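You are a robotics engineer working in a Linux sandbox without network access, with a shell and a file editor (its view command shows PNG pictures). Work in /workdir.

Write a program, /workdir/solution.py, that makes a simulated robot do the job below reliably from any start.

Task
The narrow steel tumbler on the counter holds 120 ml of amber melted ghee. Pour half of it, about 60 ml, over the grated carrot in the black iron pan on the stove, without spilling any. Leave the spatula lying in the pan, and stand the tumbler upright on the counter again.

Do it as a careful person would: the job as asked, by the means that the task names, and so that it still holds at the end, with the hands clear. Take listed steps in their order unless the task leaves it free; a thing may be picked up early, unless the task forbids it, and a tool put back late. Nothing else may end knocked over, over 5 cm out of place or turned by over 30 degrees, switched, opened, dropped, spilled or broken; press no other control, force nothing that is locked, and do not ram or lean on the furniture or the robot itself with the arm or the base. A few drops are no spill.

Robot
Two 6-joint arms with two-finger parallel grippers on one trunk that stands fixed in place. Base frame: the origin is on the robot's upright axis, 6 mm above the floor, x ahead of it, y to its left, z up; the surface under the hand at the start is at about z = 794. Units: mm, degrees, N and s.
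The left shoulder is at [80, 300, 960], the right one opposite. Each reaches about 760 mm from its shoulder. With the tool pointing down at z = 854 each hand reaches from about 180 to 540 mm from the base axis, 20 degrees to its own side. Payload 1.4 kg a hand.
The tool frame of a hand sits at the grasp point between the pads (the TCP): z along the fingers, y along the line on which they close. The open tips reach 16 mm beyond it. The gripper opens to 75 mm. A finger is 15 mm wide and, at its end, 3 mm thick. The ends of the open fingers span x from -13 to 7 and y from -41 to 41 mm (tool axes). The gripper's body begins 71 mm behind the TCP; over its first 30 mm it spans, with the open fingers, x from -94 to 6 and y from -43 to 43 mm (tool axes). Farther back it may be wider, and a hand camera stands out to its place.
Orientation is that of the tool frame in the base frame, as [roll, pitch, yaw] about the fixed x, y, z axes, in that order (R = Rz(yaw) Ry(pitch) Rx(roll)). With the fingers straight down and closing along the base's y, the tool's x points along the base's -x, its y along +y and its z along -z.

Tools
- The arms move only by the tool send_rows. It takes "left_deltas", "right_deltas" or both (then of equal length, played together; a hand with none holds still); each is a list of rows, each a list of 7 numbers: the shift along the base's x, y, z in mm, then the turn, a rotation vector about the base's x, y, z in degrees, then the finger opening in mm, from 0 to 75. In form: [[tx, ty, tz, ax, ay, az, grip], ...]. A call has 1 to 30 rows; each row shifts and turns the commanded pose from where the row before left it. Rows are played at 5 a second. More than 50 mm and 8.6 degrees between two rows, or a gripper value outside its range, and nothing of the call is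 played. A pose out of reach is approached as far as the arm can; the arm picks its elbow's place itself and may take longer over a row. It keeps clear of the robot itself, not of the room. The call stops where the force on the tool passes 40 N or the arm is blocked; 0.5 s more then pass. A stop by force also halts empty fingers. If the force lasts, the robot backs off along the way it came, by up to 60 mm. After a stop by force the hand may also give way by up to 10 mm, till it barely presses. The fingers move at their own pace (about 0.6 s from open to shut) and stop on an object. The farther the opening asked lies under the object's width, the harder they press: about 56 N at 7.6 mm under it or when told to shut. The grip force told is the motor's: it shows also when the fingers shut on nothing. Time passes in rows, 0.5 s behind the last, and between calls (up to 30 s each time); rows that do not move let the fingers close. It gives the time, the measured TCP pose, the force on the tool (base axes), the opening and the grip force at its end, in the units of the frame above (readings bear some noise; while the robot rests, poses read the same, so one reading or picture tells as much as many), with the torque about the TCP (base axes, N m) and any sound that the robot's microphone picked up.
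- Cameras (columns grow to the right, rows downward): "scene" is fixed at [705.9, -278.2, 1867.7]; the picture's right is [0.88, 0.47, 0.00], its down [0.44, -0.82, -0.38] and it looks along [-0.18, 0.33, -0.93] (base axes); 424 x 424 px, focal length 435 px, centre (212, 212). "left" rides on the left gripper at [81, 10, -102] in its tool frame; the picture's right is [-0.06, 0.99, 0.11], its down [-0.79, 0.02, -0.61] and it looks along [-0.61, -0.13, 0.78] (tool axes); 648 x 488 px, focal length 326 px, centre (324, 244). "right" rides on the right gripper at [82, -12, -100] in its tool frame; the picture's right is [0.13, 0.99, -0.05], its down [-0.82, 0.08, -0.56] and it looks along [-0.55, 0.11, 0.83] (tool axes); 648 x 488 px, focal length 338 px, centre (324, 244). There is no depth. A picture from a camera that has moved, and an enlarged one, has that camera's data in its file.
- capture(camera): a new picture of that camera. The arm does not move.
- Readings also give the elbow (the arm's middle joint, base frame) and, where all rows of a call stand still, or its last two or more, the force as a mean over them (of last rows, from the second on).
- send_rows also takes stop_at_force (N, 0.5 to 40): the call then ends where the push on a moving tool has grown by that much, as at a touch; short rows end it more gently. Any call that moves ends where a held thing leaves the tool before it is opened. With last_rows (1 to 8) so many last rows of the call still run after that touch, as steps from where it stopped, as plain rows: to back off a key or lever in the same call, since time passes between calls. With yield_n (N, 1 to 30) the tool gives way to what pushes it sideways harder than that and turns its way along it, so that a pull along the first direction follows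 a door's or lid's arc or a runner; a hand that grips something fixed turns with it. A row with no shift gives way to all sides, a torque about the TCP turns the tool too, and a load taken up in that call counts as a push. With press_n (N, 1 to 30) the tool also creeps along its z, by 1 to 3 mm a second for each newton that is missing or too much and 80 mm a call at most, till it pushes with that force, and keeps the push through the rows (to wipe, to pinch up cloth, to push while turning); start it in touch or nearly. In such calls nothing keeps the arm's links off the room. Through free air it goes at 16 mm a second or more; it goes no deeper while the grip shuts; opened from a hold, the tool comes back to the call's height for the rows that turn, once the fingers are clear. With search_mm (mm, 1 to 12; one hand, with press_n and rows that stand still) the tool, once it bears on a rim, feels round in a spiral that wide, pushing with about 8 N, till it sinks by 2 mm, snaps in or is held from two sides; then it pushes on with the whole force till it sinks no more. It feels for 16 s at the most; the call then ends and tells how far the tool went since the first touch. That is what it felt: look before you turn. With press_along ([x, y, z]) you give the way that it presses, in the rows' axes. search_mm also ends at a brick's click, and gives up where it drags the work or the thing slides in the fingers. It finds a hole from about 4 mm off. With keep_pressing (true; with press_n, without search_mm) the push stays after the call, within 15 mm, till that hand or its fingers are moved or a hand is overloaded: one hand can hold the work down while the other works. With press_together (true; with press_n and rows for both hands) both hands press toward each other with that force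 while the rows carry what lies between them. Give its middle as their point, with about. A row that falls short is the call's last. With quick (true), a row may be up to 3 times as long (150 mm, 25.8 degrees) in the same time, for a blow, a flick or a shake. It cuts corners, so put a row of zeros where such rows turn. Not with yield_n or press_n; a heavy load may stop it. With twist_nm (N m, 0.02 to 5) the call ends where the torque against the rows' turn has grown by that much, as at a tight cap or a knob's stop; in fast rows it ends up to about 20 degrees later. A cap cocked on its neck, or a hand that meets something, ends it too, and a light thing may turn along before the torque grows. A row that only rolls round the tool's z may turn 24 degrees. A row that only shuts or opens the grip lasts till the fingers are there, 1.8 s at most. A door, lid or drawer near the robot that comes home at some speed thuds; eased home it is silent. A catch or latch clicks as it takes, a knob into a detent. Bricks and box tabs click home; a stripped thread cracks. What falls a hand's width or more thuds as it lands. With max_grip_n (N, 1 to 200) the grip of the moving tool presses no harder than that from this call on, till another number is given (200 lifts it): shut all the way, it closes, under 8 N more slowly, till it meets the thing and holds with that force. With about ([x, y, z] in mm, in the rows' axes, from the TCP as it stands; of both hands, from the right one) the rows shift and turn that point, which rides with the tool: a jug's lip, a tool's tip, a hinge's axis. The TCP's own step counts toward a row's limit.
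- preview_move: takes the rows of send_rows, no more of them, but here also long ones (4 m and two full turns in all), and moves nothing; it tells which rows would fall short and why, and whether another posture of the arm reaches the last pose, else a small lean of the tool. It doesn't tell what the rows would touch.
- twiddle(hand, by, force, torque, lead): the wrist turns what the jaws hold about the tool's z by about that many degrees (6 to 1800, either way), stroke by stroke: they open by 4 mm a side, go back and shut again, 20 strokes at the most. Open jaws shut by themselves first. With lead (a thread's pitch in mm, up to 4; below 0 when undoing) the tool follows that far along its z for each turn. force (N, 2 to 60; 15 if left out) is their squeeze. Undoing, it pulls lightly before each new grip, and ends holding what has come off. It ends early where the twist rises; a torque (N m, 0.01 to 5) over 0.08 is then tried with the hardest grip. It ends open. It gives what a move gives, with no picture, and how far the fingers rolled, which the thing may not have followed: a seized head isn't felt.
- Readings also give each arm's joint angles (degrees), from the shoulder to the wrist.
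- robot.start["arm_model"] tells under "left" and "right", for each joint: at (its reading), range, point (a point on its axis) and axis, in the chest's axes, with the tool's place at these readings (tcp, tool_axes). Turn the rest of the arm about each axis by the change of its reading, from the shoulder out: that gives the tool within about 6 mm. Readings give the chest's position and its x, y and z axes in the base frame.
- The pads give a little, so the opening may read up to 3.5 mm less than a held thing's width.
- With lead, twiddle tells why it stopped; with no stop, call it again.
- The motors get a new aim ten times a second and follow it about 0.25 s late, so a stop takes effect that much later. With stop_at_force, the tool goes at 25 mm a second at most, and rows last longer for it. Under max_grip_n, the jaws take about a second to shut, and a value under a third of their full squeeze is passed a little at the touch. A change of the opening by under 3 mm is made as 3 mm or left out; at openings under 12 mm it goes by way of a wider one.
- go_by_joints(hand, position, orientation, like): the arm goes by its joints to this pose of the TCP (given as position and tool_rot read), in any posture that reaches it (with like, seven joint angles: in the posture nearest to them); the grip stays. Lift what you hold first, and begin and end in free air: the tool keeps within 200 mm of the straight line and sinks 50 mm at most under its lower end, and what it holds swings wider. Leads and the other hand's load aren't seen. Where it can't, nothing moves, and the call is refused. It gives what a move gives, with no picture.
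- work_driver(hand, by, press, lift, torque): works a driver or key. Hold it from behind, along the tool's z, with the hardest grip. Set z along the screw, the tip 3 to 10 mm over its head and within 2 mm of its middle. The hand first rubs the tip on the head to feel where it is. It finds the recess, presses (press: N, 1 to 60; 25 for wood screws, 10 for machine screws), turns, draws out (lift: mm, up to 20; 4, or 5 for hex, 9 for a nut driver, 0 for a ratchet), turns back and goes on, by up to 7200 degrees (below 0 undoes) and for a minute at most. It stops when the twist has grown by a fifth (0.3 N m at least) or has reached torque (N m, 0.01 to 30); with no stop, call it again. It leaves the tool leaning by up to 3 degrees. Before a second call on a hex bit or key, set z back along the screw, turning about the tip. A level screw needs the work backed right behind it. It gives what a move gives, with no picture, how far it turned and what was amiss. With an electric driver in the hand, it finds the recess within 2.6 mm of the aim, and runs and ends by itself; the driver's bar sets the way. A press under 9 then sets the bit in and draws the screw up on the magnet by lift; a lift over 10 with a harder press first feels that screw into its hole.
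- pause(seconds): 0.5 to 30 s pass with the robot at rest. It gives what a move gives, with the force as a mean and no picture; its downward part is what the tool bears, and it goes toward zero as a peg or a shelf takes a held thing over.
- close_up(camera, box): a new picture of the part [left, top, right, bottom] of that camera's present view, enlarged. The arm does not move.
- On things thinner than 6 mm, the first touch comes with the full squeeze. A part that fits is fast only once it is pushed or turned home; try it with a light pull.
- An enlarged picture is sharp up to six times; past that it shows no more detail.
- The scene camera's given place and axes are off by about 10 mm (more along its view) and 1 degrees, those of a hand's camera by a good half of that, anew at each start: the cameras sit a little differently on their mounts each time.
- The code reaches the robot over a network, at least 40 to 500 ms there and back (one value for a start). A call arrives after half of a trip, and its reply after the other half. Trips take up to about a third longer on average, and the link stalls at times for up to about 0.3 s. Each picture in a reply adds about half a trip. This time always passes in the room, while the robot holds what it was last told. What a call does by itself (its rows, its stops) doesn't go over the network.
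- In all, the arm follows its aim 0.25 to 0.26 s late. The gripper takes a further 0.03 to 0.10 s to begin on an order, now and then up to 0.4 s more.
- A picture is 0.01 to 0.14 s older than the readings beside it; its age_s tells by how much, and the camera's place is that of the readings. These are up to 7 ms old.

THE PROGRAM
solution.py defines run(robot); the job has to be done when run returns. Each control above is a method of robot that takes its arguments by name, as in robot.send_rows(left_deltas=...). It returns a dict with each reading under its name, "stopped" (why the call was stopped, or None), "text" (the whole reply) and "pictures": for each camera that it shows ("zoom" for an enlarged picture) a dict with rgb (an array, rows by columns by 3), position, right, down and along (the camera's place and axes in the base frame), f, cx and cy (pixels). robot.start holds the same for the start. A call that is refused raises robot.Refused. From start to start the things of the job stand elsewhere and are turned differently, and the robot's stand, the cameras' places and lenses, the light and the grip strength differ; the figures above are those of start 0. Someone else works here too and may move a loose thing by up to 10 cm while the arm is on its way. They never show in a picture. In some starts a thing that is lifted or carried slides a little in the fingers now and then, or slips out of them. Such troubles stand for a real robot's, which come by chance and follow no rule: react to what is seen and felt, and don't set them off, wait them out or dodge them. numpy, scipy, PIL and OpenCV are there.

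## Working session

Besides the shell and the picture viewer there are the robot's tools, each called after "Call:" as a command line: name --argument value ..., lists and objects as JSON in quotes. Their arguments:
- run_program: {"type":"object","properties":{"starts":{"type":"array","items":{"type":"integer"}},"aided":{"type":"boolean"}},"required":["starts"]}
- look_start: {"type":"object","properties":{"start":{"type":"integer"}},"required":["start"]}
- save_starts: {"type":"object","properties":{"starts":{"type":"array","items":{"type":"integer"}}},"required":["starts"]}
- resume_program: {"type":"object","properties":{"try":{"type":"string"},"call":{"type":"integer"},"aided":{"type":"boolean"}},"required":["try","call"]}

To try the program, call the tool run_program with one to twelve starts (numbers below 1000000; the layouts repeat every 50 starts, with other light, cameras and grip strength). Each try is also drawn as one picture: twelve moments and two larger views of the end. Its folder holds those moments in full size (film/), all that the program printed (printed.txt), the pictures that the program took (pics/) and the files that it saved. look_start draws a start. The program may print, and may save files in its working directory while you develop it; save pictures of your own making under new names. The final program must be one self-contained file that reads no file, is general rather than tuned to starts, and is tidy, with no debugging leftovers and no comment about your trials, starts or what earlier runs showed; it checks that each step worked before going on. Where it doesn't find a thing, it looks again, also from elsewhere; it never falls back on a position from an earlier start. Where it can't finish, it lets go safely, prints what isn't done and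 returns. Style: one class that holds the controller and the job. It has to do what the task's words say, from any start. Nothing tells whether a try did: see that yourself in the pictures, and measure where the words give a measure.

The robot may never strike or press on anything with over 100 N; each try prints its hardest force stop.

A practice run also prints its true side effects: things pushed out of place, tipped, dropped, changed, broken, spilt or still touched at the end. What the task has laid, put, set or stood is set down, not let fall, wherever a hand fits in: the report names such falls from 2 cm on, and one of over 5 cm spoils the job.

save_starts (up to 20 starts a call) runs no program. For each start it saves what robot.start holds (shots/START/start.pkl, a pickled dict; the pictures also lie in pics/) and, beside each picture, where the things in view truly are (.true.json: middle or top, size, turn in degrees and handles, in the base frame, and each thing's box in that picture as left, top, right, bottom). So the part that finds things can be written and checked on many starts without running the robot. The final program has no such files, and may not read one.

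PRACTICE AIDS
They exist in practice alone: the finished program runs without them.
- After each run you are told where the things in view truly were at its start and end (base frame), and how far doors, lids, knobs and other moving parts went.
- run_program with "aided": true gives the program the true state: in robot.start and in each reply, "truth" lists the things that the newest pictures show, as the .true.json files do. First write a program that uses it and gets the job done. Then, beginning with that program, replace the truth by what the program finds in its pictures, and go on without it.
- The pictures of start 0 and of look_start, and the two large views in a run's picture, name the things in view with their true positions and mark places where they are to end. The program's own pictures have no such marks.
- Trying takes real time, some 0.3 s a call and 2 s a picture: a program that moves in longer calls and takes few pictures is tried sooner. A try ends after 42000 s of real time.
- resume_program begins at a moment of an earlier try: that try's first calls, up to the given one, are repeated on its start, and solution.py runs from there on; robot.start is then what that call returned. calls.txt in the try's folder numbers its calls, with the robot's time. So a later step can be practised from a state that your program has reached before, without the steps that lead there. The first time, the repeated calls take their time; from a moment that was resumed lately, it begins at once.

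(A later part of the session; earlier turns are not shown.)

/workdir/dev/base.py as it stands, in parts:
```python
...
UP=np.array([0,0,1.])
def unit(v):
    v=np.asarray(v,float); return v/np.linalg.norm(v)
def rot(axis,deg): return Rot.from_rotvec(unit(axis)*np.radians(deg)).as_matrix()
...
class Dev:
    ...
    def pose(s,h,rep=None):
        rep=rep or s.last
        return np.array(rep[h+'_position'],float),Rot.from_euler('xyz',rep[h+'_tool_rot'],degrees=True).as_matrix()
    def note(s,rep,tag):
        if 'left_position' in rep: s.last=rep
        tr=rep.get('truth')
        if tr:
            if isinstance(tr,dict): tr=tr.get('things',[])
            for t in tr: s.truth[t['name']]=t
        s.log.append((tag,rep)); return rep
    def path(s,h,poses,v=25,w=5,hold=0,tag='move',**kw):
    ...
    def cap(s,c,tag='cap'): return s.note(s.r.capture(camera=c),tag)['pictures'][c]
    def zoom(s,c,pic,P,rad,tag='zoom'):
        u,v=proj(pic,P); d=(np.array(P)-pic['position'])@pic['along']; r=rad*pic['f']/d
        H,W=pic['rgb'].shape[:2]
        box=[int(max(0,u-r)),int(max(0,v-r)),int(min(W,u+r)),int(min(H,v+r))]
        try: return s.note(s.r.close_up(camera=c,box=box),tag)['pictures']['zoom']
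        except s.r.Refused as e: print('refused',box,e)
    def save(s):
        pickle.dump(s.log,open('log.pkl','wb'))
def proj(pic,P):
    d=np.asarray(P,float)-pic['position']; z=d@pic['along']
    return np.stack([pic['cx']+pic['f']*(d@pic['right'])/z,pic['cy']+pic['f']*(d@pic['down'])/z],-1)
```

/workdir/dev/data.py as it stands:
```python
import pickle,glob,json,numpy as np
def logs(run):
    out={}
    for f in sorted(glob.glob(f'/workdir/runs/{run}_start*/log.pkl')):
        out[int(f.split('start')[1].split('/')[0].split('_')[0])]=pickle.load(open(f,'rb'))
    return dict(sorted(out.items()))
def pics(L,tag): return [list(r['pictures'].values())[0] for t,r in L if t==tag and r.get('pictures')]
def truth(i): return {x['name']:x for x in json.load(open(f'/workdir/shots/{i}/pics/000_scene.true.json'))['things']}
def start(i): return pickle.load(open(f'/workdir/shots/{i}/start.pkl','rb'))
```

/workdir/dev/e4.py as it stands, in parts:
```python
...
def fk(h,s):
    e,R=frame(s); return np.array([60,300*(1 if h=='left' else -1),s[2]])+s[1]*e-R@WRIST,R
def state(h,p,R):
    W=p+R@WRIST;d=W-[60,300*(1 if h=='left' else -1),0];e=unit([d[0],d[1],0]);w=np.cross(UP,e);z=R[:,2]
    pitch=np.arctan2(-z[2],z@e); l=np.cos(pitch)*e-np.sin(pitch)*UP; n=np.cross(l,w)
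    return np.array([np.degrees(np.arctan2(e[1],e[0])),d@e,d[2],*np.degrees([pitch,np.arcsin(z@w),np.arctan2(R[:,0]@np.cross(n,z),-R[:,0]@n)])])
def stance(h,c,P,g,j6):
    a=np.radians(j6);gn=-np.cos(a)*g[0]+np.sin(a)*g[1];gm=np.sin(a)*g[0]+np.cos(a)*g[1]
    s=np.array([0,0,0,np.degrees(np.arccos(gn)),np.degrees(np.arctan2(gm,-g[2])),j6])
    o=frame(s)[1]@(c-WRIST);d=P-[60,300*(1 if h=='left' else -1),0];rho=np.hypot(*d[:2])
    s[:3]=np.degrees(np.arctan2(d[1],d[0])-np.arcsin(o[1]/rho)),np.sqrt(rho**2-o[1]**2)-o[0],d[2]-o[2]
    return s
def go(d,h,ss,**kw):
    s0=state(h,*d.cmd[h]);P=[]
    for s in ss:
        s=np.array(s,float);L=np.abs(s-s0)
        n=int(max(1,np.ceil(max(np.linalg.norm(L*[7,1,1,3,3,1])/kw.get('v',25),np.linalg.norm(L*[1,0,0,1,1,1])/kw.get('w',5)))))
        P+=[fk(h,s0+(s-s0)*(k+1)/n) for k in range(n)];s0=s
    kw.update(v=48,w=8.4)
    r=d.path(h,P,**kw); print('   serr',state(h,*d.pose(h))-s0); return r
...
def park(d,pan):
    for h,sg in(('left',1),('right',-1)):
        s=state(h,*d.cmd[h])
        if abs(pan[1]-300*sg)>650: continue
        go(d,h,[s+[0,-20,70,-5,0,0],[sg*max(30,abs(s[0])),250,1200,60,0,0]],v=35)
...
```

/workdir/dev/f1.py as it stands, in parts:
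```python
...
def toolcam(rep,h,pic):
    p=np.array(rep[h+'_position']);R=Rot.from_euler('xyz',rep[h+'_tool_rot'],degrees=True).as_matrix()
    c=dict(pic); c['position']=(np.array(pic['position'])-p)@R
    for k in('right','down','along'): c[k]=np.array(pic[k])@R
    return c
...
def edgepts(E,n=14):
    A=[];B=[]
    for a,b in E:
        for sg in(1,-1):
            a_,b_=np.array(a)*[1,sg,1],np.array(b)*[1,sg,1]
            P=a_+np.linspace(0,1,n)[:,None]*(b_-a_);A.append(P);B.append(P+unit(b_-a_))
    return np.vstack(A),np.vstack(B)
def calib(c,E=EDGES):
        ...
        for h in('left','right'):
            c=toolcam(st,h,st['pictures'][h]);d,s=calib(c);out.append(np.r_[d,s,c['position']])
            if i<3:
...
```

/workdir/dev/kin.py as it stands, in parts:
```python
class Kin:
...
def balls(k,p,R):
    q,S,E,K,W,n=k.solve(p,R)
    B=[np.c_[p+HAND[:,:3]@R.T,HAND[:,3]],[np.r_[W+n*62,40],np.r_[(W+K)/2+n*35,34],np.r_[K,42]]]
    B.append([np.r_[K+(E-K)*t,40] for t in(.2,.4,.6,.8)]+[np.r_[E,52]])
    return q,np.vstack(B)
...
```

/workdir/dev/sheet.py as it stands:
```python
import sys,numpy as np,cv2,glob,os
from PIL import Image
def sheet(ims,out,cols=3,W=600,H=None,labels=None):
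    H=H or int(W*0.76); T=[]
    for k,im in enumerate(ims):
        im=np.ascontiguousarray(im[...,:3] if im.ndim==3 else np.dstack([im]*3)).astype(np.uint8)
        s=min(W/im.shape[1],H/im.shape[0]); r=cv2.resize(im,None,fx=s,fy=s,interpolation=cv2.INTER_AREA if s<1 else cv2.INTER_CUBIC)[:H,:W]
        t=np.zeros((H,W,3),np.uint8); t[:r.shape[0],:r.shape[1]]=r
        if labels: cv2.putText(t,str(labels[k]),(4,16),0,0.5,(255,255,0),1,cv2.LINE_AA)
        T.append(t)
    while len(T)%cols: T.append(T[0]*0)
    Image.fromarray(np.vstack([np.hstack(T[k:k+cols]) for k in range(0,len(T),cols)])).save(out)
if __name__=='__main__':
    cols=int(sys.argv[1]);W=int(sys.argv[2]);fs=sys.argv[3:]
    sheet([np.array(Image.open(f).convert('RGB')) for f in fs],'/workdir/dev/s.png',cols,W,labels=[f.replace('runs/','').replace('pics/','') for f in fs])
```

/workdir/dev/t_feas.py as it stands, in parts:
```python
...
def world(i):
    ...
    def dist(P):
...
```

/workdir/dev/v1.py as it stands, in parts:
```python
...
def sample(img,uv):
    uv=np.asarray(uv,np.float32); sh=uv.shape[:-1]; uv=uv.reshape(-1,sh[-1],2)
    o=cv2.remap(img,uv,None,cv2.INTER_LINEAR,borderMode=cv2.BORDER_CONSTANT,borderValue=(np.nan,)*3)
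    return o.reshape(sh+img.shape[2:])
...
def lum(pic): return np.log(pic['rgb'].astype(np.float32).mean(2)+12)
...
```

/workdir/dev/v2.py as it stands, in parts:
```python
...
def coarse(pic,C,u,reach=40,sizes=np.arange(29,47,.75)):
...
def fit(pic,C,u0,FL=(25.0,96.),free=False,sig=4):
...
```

View /workdir/dev/s.png

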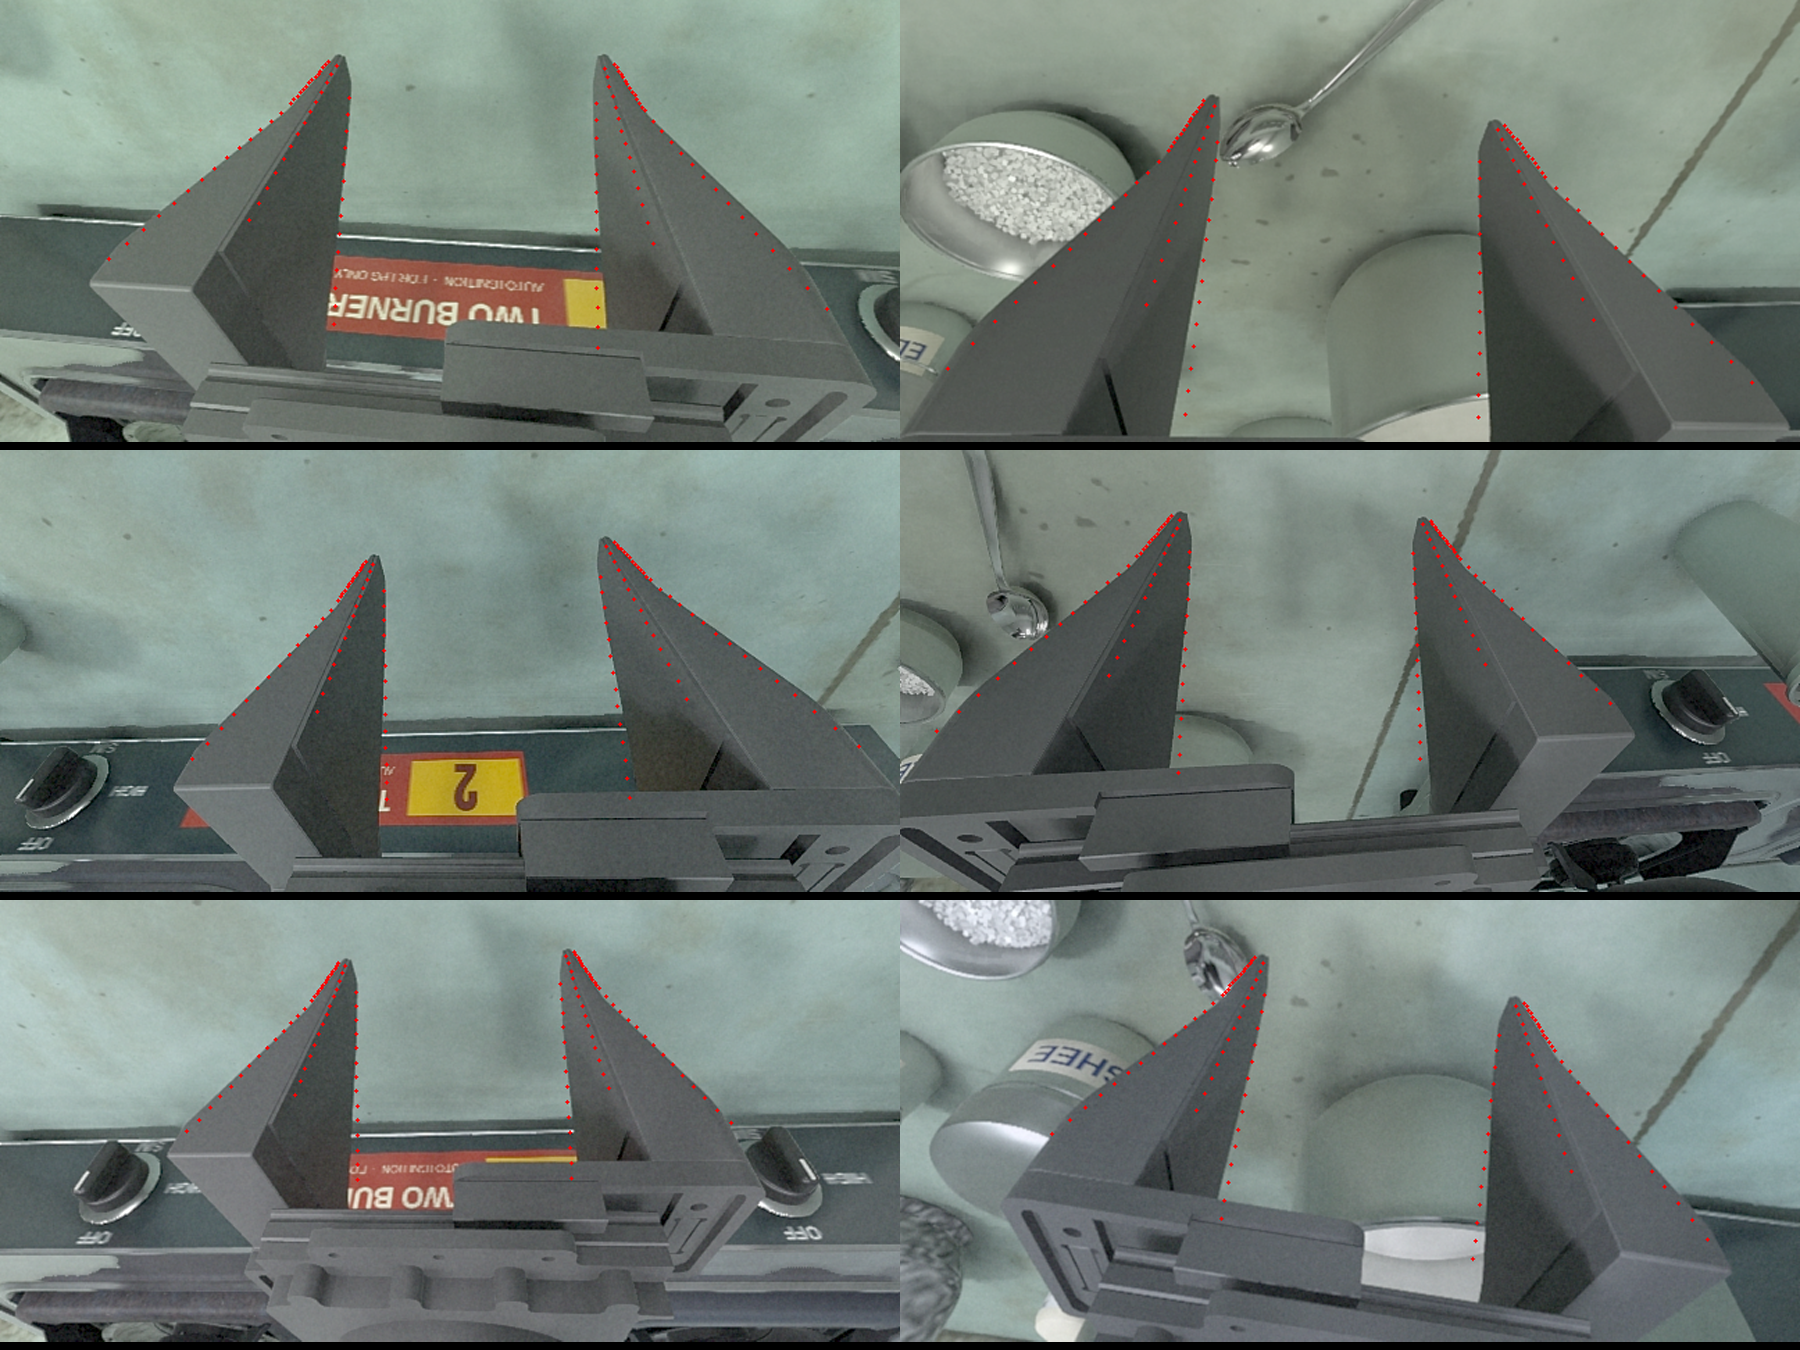

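```bash
cd /workdir/dev; cat > f2.py <<'E'
from f1 import *
cams=[toolcam(st,h,st['pictures'][h]) for st in map(start,range(40)) for h in('left','right')]
def grads(c,sg):
    gy,gx=np.gradient(cv2.GaussianBlur(lum(c),(0,0),sg));return np.dstack([gx,gy,gx])*sg
G=[grads(c,1.5) for c in cams]
E=[[[6,38.5,10],[6,39.5,-45],1],[[-9,37.5,11],[-45,37.5,-29],2],[[6,40.5,12],[6,44,-8],1],[[6,45,-12],[6,57,-47],1],[[5,37.5,16],[-5,37.5,16],2],[[6,42,-57],[6,58,-57],2]]
D=np.array([calib(c)[0] for c in cams])
for it in range(4):
    D-=np.median(D,0)*[1,0,1]
    for e in E:
        best=(-1,)
        for da in np.arange(-3,3.1,.5)*(2 if it==0 and e[2]==2 else 1 if it<2 else .4):
            for db in np.arange(-3,3.1,.5)*(2 if it==0 and e[2]==2 else 1 if it<2 else .4):
                a,b=np.array(e[0],float),np.array(e[1],float);a[e[2]]+=da;b[e[2]]+=db;A,B=edgepts([(a,b)]);sc=0
                for c,g,d in zip(cams,G,D):
                    uv=proj(c,A-d);t=proj(c,B-d)-uv;t/=np.linalg.norm(t,axis=1)[:,None];s=np.nan_to_num(sample(g,uv));m=np.abs(s[:,0]*t[:,1]-s[:,1]*t[:,0]);sc+=(m/(m+.08)).mean()/80
                if sc>best[0]:best=(sc,a,b)
        e[0],e[1]=best[1:]
        if it==3:print(best)
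    o=[calib(c,[e[:2] for e in E]) for c in cams];D=np.array([x[0] for x in o]);print(D.mean(0),D.std(0),np.mean([x[1] for x in o]),np.min([x[1] for x in o]))
ims=[]
for c,d in list(zip(cams,D))[:2]:
    im=(255*(c['rgb']/255)**.6).astype(np.uint8).copy()
    for u,v in proj(c,edgepts([e[:2] for e in E])[0]-d): cv2.circle(im,(int(u+.5),int(v+.5)),1,(255,0,0),-1)
    ims.append(im[170:])
sheet(ims,'s.png',2,700,350)
E
time python3 f2.py
```

```text
[ 0.54  0.33 -1.02] [4.11 3.64 5.17] 0.5531691729524564 0.40555824706999305
[ 0.55  0.34 -0.98] [4.1  3.63 5.27] 0.5660606194041197 0.4272148347271123
[ 0.    0.33 -0.72] [4.09 3.61 5.24] 0.5750146758911275 0.44523383977080366
(np.float64(0.3796161812901358), array([ 6., 37., 10.]), array([  6. ,  40.8, -45. ]))
(np.float64(0.6840428786747781), array([-9. , 37.5,  9.5]), array([-45. ,  37.5, -40.4]))
(np.float64(0.7359139060979694), array([ 6., 41., 12.]), array([ 6. , 44.8, -8. ]))
(np.float64(0.6900585484397691), array([  6. ,  45.5, -12. ]), array([  6.,  60., -47.]))
(np.float64(0.7108553617150855), array([ 5. , 37.5, 14.2]), array([-5. , 37.5, 14. ]))
(np.float64(0.32794510141991534), array([  6.,  42., -62.]), array([  6. ,  58. , -61.9]))
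[ 0.44  0.33 -0.68] [4.13 3.62 5.3 ] 0.5728795499015991 0.43864536694320233
real	0m28.818s
user	0m28.501s
sys	0m1.795s
```

View /workdir/dev/s.png

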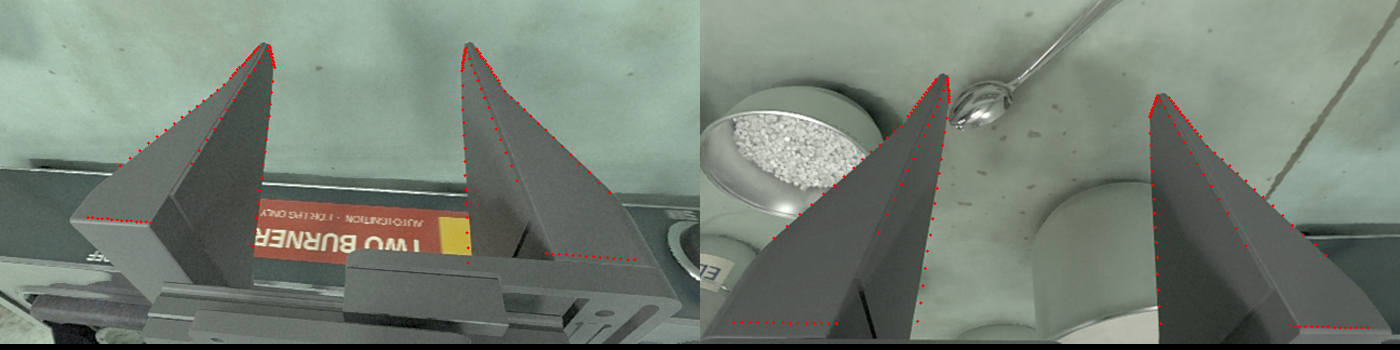

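```bash
cd /workdir/dev; python3 - <<'E'
import re
s=open('f1.py').read()
s=re.sub(r'EDGES=.*','EDGES=[((6,37,10),(6,40.8,-45)),((-9,37.5,9.5),(-45,37.5,-40)),((6,41,12),(6,44.8,-8)),((6,45.5,-12),(6,60,-47)),((5,37.5,14.2),(-5,37.5,14)),((6,42,-62),(6,58,-62))]',s,1)
open('f1.py','w').write(s)
E
cat > t1.py <<'E'
from f1 import *
for i,L in logs('006').items():
    o={'left':[],'right':[]}
    for t,r in L:
        if 'left_position' in r: last=r
        for h in o:
            if h in r.get('pictures',{}): d,s=calib(toolcam(last,h,r['pictures'][h]));o[h].append(np.r_[d,s])
    for h in o:
        if len(o[h])>1: print(i,h,*o[h])
E
python3 t1.py
cat > t2.py <<'E'
from t_feas import *
exec(open('e4.py').read())
from data import *
i=10;T,C,dist=world(i);k=Kin(start(i),'left');print(T,C)
e=unit((C-[60,300,0])*[1,1,0]);w=np.cross(UP,e)
for psi in(90,75):
  d=np.cos(np.radians(psi))*A_+np.sin(np.radians(psi))*np.array([0,1,0]);lip=U*40+37.5*d
  for phi,back,hz in((0,230,360),(20,200,340),(35,150,320),(45,110,310),(52,75,300),(60,65,295),(70,65,290),(78,65,290)):
    g=np.cos(np.radians(phi))*U-np.sin(np.radians(phi))*d
    s=stance('left',lip,C-e*back+w*10+UP*hz,g,-115);p,R=fk('left',s);q,B=balls(k,p,R)
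    B=np.vstack([B,np.r_[p+R@(U*-35),33],np.r_[p+R@(U*10),38]])
    print(psi,phi,s,q[1:4],min(((d_-B[:,3]).min().round(),n) for n,d_ in dist(B[:,:3]).items() if n!='base300'),'axis',(R@U)@e,(R@U)@w)
E
python3 t2.py
```

```text
5 right [ 0.5  -1.   -0.5   0.58] [ 0.5 -0.5  0.   0.6] [ 0.5  -1.    1.    0.59]
10 left [-4.5   3.5   2.    0.58] [-4.   4.   2.   0.6] [-3.5  4.   1.   0.6]
13 left [-2.    3.5   1.5   0.58] [-2.   3.   1.   0.6] [-1.5  3.   0.5  0.6]
14 left [ 2.5   0.   -3.5   0.57] [ 2.5  0.5 -3.   0.6] [ 2.    0.5  -1.5   0.57]
24 left [ 0.   -2.    2.5   0.57] [ 0.5  -1.5   4.    0.58] [ 0.   -2.    4.    0.59]
32 left [-1.   -1.5   6.5   0.58] [-0.5  -1.5   7.    0.58] [-1.5  -1.5   7.5   0.64]
33 left [-5.5   0.5   3.5   0.58] [-6.5   0.5   4.5   0.58] [-6.    0.5   4.5   0.61]
36 right [-2.5   2.    4.5   0.61] [-2.5   2.    4.5   0.62] [-2.    2.5   4.5   0.61]
[342.   1. 810.] [728.32  60.97 810.  ]
90 0 [   0.1   443.9  1216.48   72.61  -42.19 -115.  ] [ 50.86   0.   111.75] (np.float64(30.0), 'pan') axis -2.806943261468034e-17 5.71877454797287e-17
90 20 [  -2.    451.63 1206.5    53.79  -34.56 -115.  ] [35.29 33.65 74.84] (np.float64(27.0), 'pan') axis -0.2642171515788893 -0.21717982238700073
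90 35 [  -4.85  478.33 1189.58   40.13  -26.   -115.  ] [36.84 38.01 55.27] (np.float64(8.0), 'loop') axis -0.423167699064185 -0.3871937845651566
90 45 [  -7.34  497.92 1179.38   31.55  -17.15 -115.  ] [39.72 37.69 44.14] (np.float64(10.0), 'loop') axis -0.4807137046280455 -0.518569507571338
90 52 [  -9.73  515.95 1168.17   26.08   -8.04 -115.  ] [43.64 35.02 37.42] (np.float64(-2.0), 'loop') axis -0.47672461339776523 -0.6274508672243471
90 60 [ -13.18  505.38 1160.72   20.88    7.34 -115.  ] [38.66 46.59 25.63] (np.float64(5.0), 'loop') axis -0.386950184898819 -0.7747706463249429
90 70 [ -20.24  493.65 1151.14   17.47   36.35 -115.  ] [34.86 55.89 16.72] (np.float64(3.0), 'loop') axis -0.1003439771030537 -0.9343197032165332
90 78 [ -26.31  511.22 1146.34   18.44   62.31 -115.  ] [39.78 48.67 19.99] (np.float64(8.0), 'loop') axis 0.21229289745714877 -0.954832160387651
75 0 [   1.22  436.58 1216.48   72.61  -42.19 -115.  ] [ 43.5   14.02 105.09] (np.float64(30.0), 'pan') axis -3.2574656095223713e-18 2.5128328010741658e-17
75 20 [  -1.85  441.27 1219.67   56.37  -29.17 -115.  ] [34.81 30.74 80.82] (np.float64(27.0), 'pan') axis -0.1874505460839416 -0.28607703720037203
75 35 [  -5.91  464.58 1211.66   45.37  -15.96 -115.  ] [36.78 31.64 66.95] (np.float64(-1.0), 'loop') axis -0.27722373771699294 -0.5021323805366327
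75 45 [  -9.36  484.46 1206.6    39.14   -4.29 -115.  ] [40.92 27.27 60.95] (np.float64(-8.0), 'loop') axis -0.28405364175357506 -0.6475442290736068
75 52 [ -12.25  506.16 1198.49   35.62    5.7  -115.  ] [48.3  16.88 60.44] (np.float64(-1.0), 'loop') axis -0.2516598203075045 -0.7467451256236151
75 60 [ -15.68  504.58 1194.05   32.8    19.04 -115.  ] [44.58 25.49 52.73] (np.float64(1.0), 'loop') axis -0.1653068444115399 -0.8501021392695698
75 70 [ -20.55  501.2  1187.3    31.55   37.74 -115.  ] [41.66 32.54 47.36] (np.float64(-0.0), 'loop') axis -0.00023919158381134284 -0.939692590343712
75 78 [ -24.36  509.16 1183.99   32.57   52.72 -115.  ] [45.   27.22 50.35] (np.float64(8.0), 'loop') axis 0.15133165491234468 -0.9663702494607288<stdin>:3: DeprecationWarning: 'count' is passed as positional argument
```

```bash
cd /workdir/dev; cat > t3.py <<'E'
from v1 import *
t=truth(10);print(t['kadai pan'],[v for k,v in t.items() if 'spat' in k],list(t))
ims=[];lab=[]
for i,L in logs('006').items():
    p=pics(L,'zpan')[0];g=truth(i);z0=g['steel tumbler']['foot_top_z'][0];Ry=rot(UP,g['kadai pan']['yaw']+88);C=np.array(g['kadai pan']['centre']);C[2]=z0
    f=lambda v:C+Ry@(np.array(v,float)-[762,129,793])
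    u,v=proj(p,f([715,270,1035]));im=(255*(p['rgb']/255)**.55).astype(np.uint8)
    ims.append(cv2.getRectSubPix(im,(130,130),(float(u),float(v))));lab.append(f"{i} {(Ry.T@(p['position']-f([715,270,1035]))).round().astype(int)}")
sheet(ims,'s.png',6,260,260,lab)
E
python3 t3.py
```

```text
{'name': 'kadai pan', 'centre': [728.0, 74.0, 1006.0], 'size': [331.0, 303.0, 140.0], 'yaw': -91.0, 'tilt': 2, 'foot_top_z': [928.0, 1084.0], 'box': [50, 90, 189, 225]} [{'name': 'steel spatula', 'centre': [570.0, 6.0, 1030.0], 'size': [298.0, 70.0, 3.0], 'yaw': 10.0, 'tilt': 9, 'foot_top_z': [1004.0, 1056.0], 'box': [128, 143, 238, 238]}] ['steel tumbler', 'kadai pan', 'teaspoon', 'steel milk pot', 'steel sugar bowl', 'ghee canister lid', 'ghee canister', 'left burner knob', 'right burner knob', 'steel cashew bowl', 'cardamom canister lid', 'cardamom canister', 'gas stove', 'sugar canister', 'sugar canister lid', 'steel spatula']
```

View /workdir/dev/s.png

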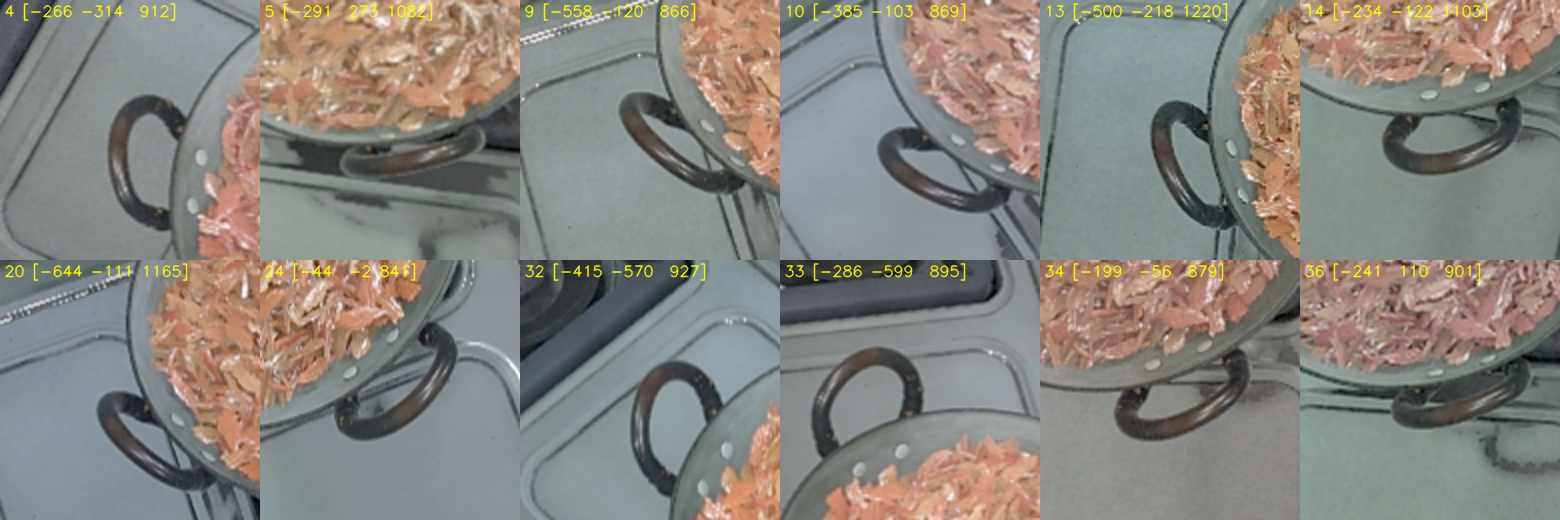

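```bash
cd /workdir/dev; cat > e5.py <<'E'
def run(robot):
    d=Dev(robot)
    try:
        T=np.array(d.truth['steel tumbler']['centre']); T[2]=d.truth['steel tumbler']['foot_top_z'][0]; T0=T.copy()
        pan=np.array(d.truth['kadai pan']['centre'])-[0,13,0];pan[2]=T[2]
        park(d,pan); h='left'
        off,_=calib(toolcam(robot.start,h,robot.start['pictures'][h]))
        bias=np.zeros(6)
        def to(ss,fix=0,**kw):
            for k in range(fix+1):
                go(d,h,[np.array(s)+bias for s in ss],**kw); ss=ss[-1:]
                err=ss[0]-state(h,*d.pose(h)); bias[:]+=.8*err; print0(kw.get('tag'),round(d.last['time'],1),err.round(1),d.last[h+'_wrist_force'])
        def see(C,tag):
            c=toolcam(d.last,h,d.cap(h,tag)); c['position']=c['position']+off
            C,s=coarse(c,C,U); C,u,dr,n1,n2=fit(c,C,U,free=True); print0(tag,'AyU',np.array([C@A_,C[1],C@U]),round(s,2),np.degrees([u@A_,u[1]]),n1,n2); return C
        to([stance(h,A_*40,T+[-40,0,240],U,-115),stance(h,A_*40,T+UP*150,U,-115)],v=35,w=7,tag='hover')
        for back,hz in((38,100),(20,78),(-3,58)):
            p,R=d.pose(h); T=p+R@see((T+UP*97-p)@R,'look')-UP*97; print0('T',T-T0)
            to([stance(h,A_*back,T+UP*hz,U,-115)],v=10,tag='appr')
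        see(U*39,'open'); sg=state(h,*d.pose(h))
        d.grip[h]=0; r=d.path(h,[],hold=3,max_grip_n=35); print0('gap',r[h+'_finger_gap'],r[h+'_grip_force'])
        see(U*39,'shut')
        to([sg+[0,0,70,0,0,0]],v=15,fix=1,tag='lift'); C=see(U*39,'lifted'); print0('bias',bias)
        dd=np.cos(np.radians(75))*A_+np.sin(np.radians(75))*np.array([0,1,0]); lip=C+37.5*dd
        e=unit((pan-[60,300,0])*[1,1,0]);w=np.cross(UP,e)
        st=lambda phi,back,hz:stance(h,lip,pan-e*back+w*10+UP*hz,np.cos(np.radians(phi))*U-np.sin(np.radians(phi))*dd,-113)
        s1=st(20,260,370); up=sg.copy(); up[2]=s1[2]-40; up[1]-=20
        to([up,s1,st(35,160,350),st(48,90,335)],v=20,w=3,fix=1,tag='carry')
        sc=robot.start['pictures']['scene']
        for phi in(52,55,58,60,62,64,66,68):
            to([st(phi,65,325)],v=10,w=1,tag='tilt%d'%phi); d.cap(h,'pour'); d.zoom('scene',sc,pan-e*65+UP*280,170,'zpour')
        d.note(robot.pause(seconds=3),'pause'); d.cap(h,'pour')
        to([st(50,75,330)],v=10,w=4,tag='stop'); d.cap(h,'pour')
        to([st(35,160,350),s1,up,sg+[0,0,40,0,0,0]],v=20,w=3,fix=1,tag='back'); see(C,'after')
        for hz in(20,10,5,0,-4,-8):
            b=bias.copy(); to([sg+[0,0,hz,0,0,0]],v=5,tag='down%d'%hz); bias[:]=b; d.cap(h,'down'); print0(d.truth['steel tumbler']['foot_top_z'][0]-T0[2],d.truth['steel tumbler']['tilt'])
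        d.grip[h]=75; d.path(h,[],hold=3); see(C,'free')
        to([stance(h,A_*40,T+UP*100,U,-115),stance(h,A_*40,T+UP*170,U,-115)],v=12,tag='away');d.cap(h,'end'); d.zoom('scene',sc,T0+UP*80,85,'ztum')
    finally: d.save()
E
cat > mk.sh <<'E'
(cat base.py; echo 'print0=print
def print(*a): 
    if a[0]=="STOP": print0(*a)'; for f in v1.py v2.py f1.py; do sed -e '/^if __name__/,$d' -e '/^from \(base\|data\|sheet\|v1\) /d' $f; done; cat e4.py $1) > ../solution.py
E
sh mk.sh e5.py; python3 -c "import sys;sys.path.insert(0,'..');import solution"
```

```text
(no output)
```

Call:
run_program --starts '[10]' --aided true

```text
start 10: the program ran to its end; ended at 73 s after 67 calls; force stops 0; side effects: none; picture: runs/007_start10/film.png
truly, at the start (base frame, mm): steel tumbler middle [342.0, 1.0, 859.0], turned -86.0 degrees; kadai pan middle [728.0, 74.0, 1006.0], turned -91.0 degrees; teaspoon middle [307.0, -391.0, 817.0], turned 28.0 degrees; steel milk pot middle [554.0, -272.0, 861.0], turned -114.0 degrees; steel sugar bowl middle [364.0, -464.0, 828.0], turned -91.0 degrees; ghee canister lid middle [534.0, -477.0, 880.0], turned -91.0 degrees; ghee canister middle [534.0, -477.0, 847.0], turned -91.0 degrees; left burner knob middle [541.0, 491.0, 865.0], turned to 0.0 degrees (shut 0.0, open 180.0); right burner knob middle [532.0, 65.0, 865.0], turned to 0.0 degrees (shut 0.0, open 180.0); steel cashew bowl middle [337.0, -568.0, 828.0], turned -91.0 degrees; cardamom canister lid middle [502.0, -577.0, 860.0], turned -91.0 degrees; cardamom canister middle [502.0, -577.0, 837.0], turned -91.0 degrees; gas stove middle [718.0, 283.0, 858.0], turned -91.0 degrees; sugar canister middle [725.0, -348.0, 870.0], turned -126.0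 degrees; sugar canister lid middle [725.0, -348.0, 925.0], turned -126.0 degrees; steel spatula middle [570.0, 6.0, 1030.0], turned 10.0 degrees
truly, at the end (base frame, mm): steel tumbler middle [343.0, -4.0, 859.0], turned -88.0 degrees; kadai pan middle [728.0, 74.0, 1006.0], turned -91.0 degrees; steel sugar bowl middle [364.0, -464.0, 828.0], turned -91.0 degrees; teaspoon middle [307.0, -391.0, 817.0], turned 28.0 degrees; right burner knob middle [532.0, 65.0, 865.0], turned to 0.0 degrees (shut 0.0, open 180.0); steel cashew bowl middle [337.0, -568.0, 828.0], turned -91.0 degrees; steel spatula middle [571.0, 7.0, 1030.0], turned 9.0 degrees; ghee canister lid middle [534.0, -477.0, 880.0], turned -91.0 degrees; cardamom canister lid middle [502.0, -577.0, 860.0], turned -91.0 degrees; ghee canister middle [534.0, -477.0, 847.0], turned -91.0 degrees; steel raisin bowl middle [315.0, -663.0, 828.0], turned -91.0 degrees; cardamom canister middle [502.0, -577.0, 837.0], turned -91.0 degrees; steel milk pot middle [554.0, -272.0, 861.0], turned -114.0 degrees; steel serving bowl middle [464.0, -726.0, 843.0], turned -91.0 degrees; pan support middle [728.0, 61.0, 918.0], turned -91.0 degrees; pestle middle [680.0, -627.0, 904.0], turned -45.0 degrees
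truly, parts that move: left burner knob turns from 0 (shut) to 180 (open) degrees: 0 at the start, 0 to 0 on the way, 0 at the end; right burner knob turns from 0 (shut) to 180 (open) degrees: 0 at the start, 0 to 0 on the way, 0 at the end; dial turns from 0 (shut) to 355 (open) degrees: 0 at the start, 0 to 0 on the way, 0 at the end
hover 10.8 [ 0.6  0.4 -3.   1.1 -0.4  0.1] [-0.9, -0.3, 2.8]
look AyU [ 38.34   2.22 -41.64] 0.63 [-4.8  -0.48] 79 102
T [-2.41 -1.02 14.33]
appr 12.4 [-0.2 -0.4  0.1 -0.2 -0.   0.1] [-2.2, 0.8, 2.7]
look AyU [36.94  1.39 -3.06] 0.64 [-5.34  0.86] 87 104
T [-2.67  0.89 13.89]
appr 14.1 [-0.5  3.4  1.9 -0.8 -0.   0.2] [-4.5, 1.9, 0.7]
look AyU [23.93 -1.14 20.12] 0.63 [-5.3  1.4] 82 117
T [-3.2   0.93 12.17]
appr 15.7 [ 0.  -0.7 -0.7 -0.1  0.  -0.2] [-6.3, 2.3, 1.7]
open AyU [-2.43  0.43 38.84] 0.64 [ 2.46 -1.92] 97 28
gap 62.3 34.7
shut AyU [-2.46 -0.29 38.85] 0.63 [ 3.06 -1.23] 101 37
lift 19.3 [-0.  -0.6 11.4 -2.3 -0.6 -0.1] [-0.7, 0.8, -4.4]
lift 20.1 [ 0.  -0.6  2.  -0.8 -0.6 -0.2] [4.0, 0.0, -4.4]
lifted AyU [-2.64 -0.17 38.95] 0.61 [ 3.15 -1.23] 94 30
bias [ 0.01  1.19  9.38 -2.5  -1.3  -0.04]
carry 27.5 [-4.2 38.  -9.4 -7.2 13.7  0. ] [0.7, -0.1, -1.6]
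carry 28.6 [-2.7 31.9 -8.4 -3.9  9.5  0.7] [0.1, -0.2, -0.6]
tilt52 30.4 [ -2.6  42.5 -14.   -3.8  10.6   1.9] [-0.2, 1.2, -0.3]
tilt55 34.1 [ 0.4 24.4 -6.2 -0.9  2.3  3.9] [0.4, 0.4, -1.7]
tilt58 36.5 [ 0.5 14.5  0.1 -1.9  0.8  4.1] [-2.1, 1.2, -1.4]
tilt60 37.6 [-0.1 11.6 -0.1 -2.5  3.3  4. ] [-0.9, 1.2, -1.1]
tilt62 39.9 [ 0.7  8.3 -0.7 -2.4 -0.2  3.9] [-0.9, 0.6, -0.3]
tilt64 41.8 [ 0.4  6.6 -1.  -2.7  0.1  3.8] [-0.8, 1.0, -0.9]
tilt66 43.7 [ 0.6  5.7 -3.  -2.5 -0.7  3.4] [-1.1, 0.9, -1.9]
tilt68 45.5 [ 0.9  6.2 -6.7 -2.  -1.2  3.7] [-0.3, -0.1, -0.9]
stop 50.0 [  8.7  18.9  -0.8   4.  -32.3   3.7] [-0.2, 0.3, -0.5]
back 60.3 [  8.7 -20.1   0.7   8.9 -12.5 -10.1] [-1.6, 0.0, 0.4]
back 62.1 [-1.9  0.2 13.2 -1.9  1.6 -9.9] [2.0, -1.2, -3.0]
after AyU [-4.37 -0.   37.73] 0.65 [-3.24  0.36] 97 78
down20 63.7 [-0.4 -1.2 -3.1  0.9  2.3 -1.7] [2.6, 0.6, 0.5]
26.0 3
down10 64.7 [-0.3 -1.6 -2.5  0.8  2.3 -1.7] [0.2, 0.4, 1.0]
16.0 2
down5 65.6 [-0.3 -0.5 -1.3  0.8  2.3 -1.6] [0.4, 1.1, 0.2]
10.0 2
down0 66.4 [-0.4 -0.8 -3.1  0.7  2.3 -1.7] [0.4, 1.1, 1.4]
7.0 2
down-4 67.3 [-0.3 -0.2 -3.1  0.7  2.3 -1.6] [0.9, 0.3, 0.6]
3.0 2
down-8 68.1 [-0.3 -0.9 -3.   1.   2.3 -1.5] [0.3, 0.1, 1.4]
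-1.0 3
free AyU [-0.85 -1.98 36.87] 0.61 [-1.37 -0.64] 91 120
away 73.0 [-3.3  4.5  3.1 -2.5  4.3 -5.8] [-0.6, -1.1, -2.0]
```

View /workdir/runs/007_start10/film.png

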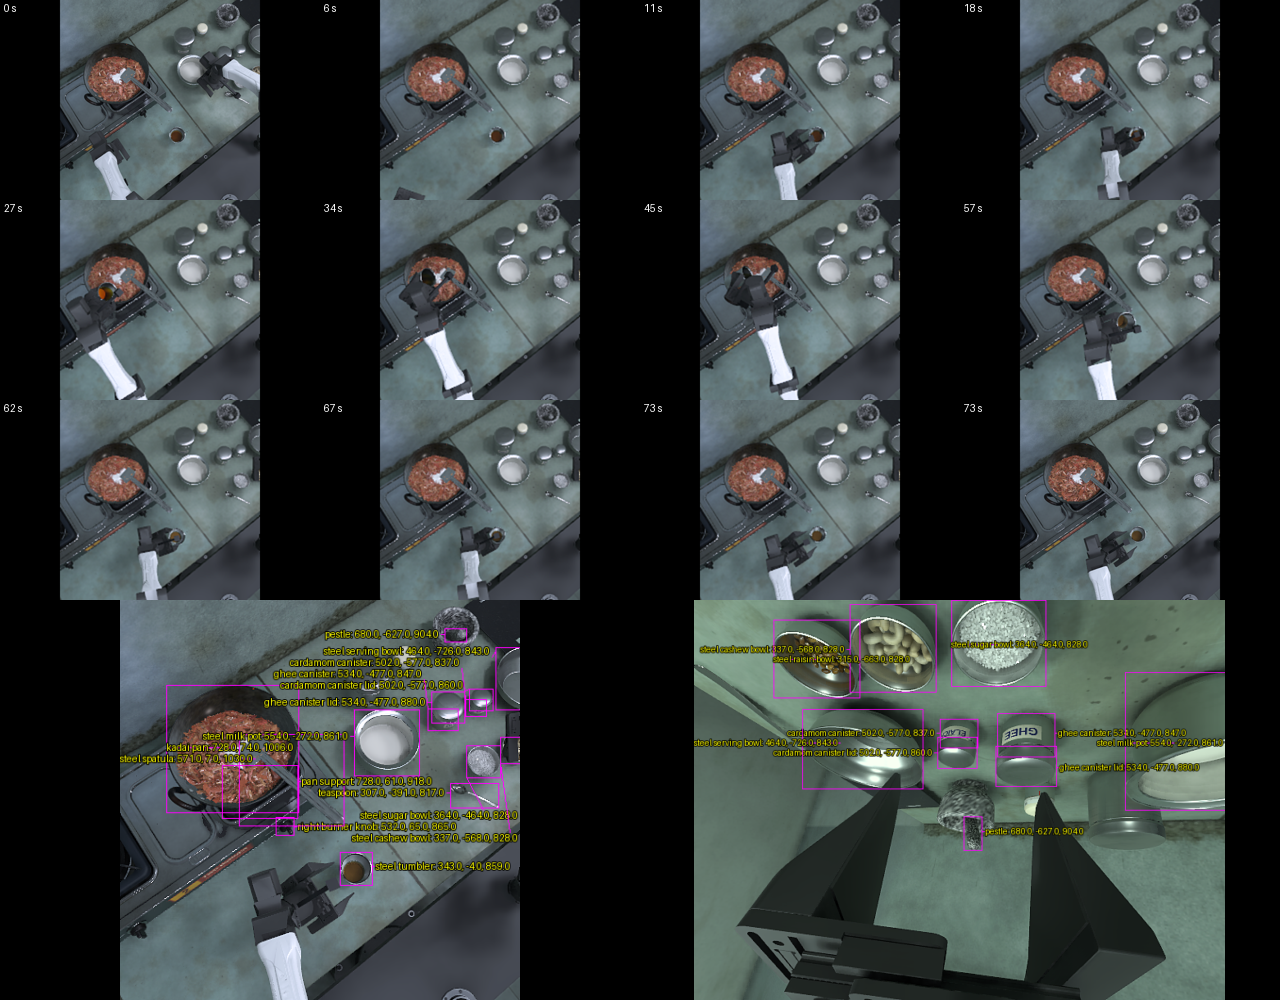

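```bash
cd /workdir/dev; cat > show.py <<'E'
from v1 import *
import sys
run,st,cols,W=sys.argv[1],int(sys.argv[2]),int(sys.argv[3]),int(sys.argv[4]);tags=sys.argv[5:]
L=logs(run)[st];ims=[];lab=[]
for k,(t,r) in enumerate(L):
    if r.get('pictures') and (t in tags or str(k) in tags): ims.append(255*(list(r['pictures'].values())[0]['rgb']/255)**.75);lab.append(f'{k} {t}')
sheet(ims,'s.png',cols,W,int(W*ims[0].shape[0]/ims[0].shape[1]),lab)
E
python3 show.py 007 10 4 480 lifted pour after
```

```text
(no output)
```

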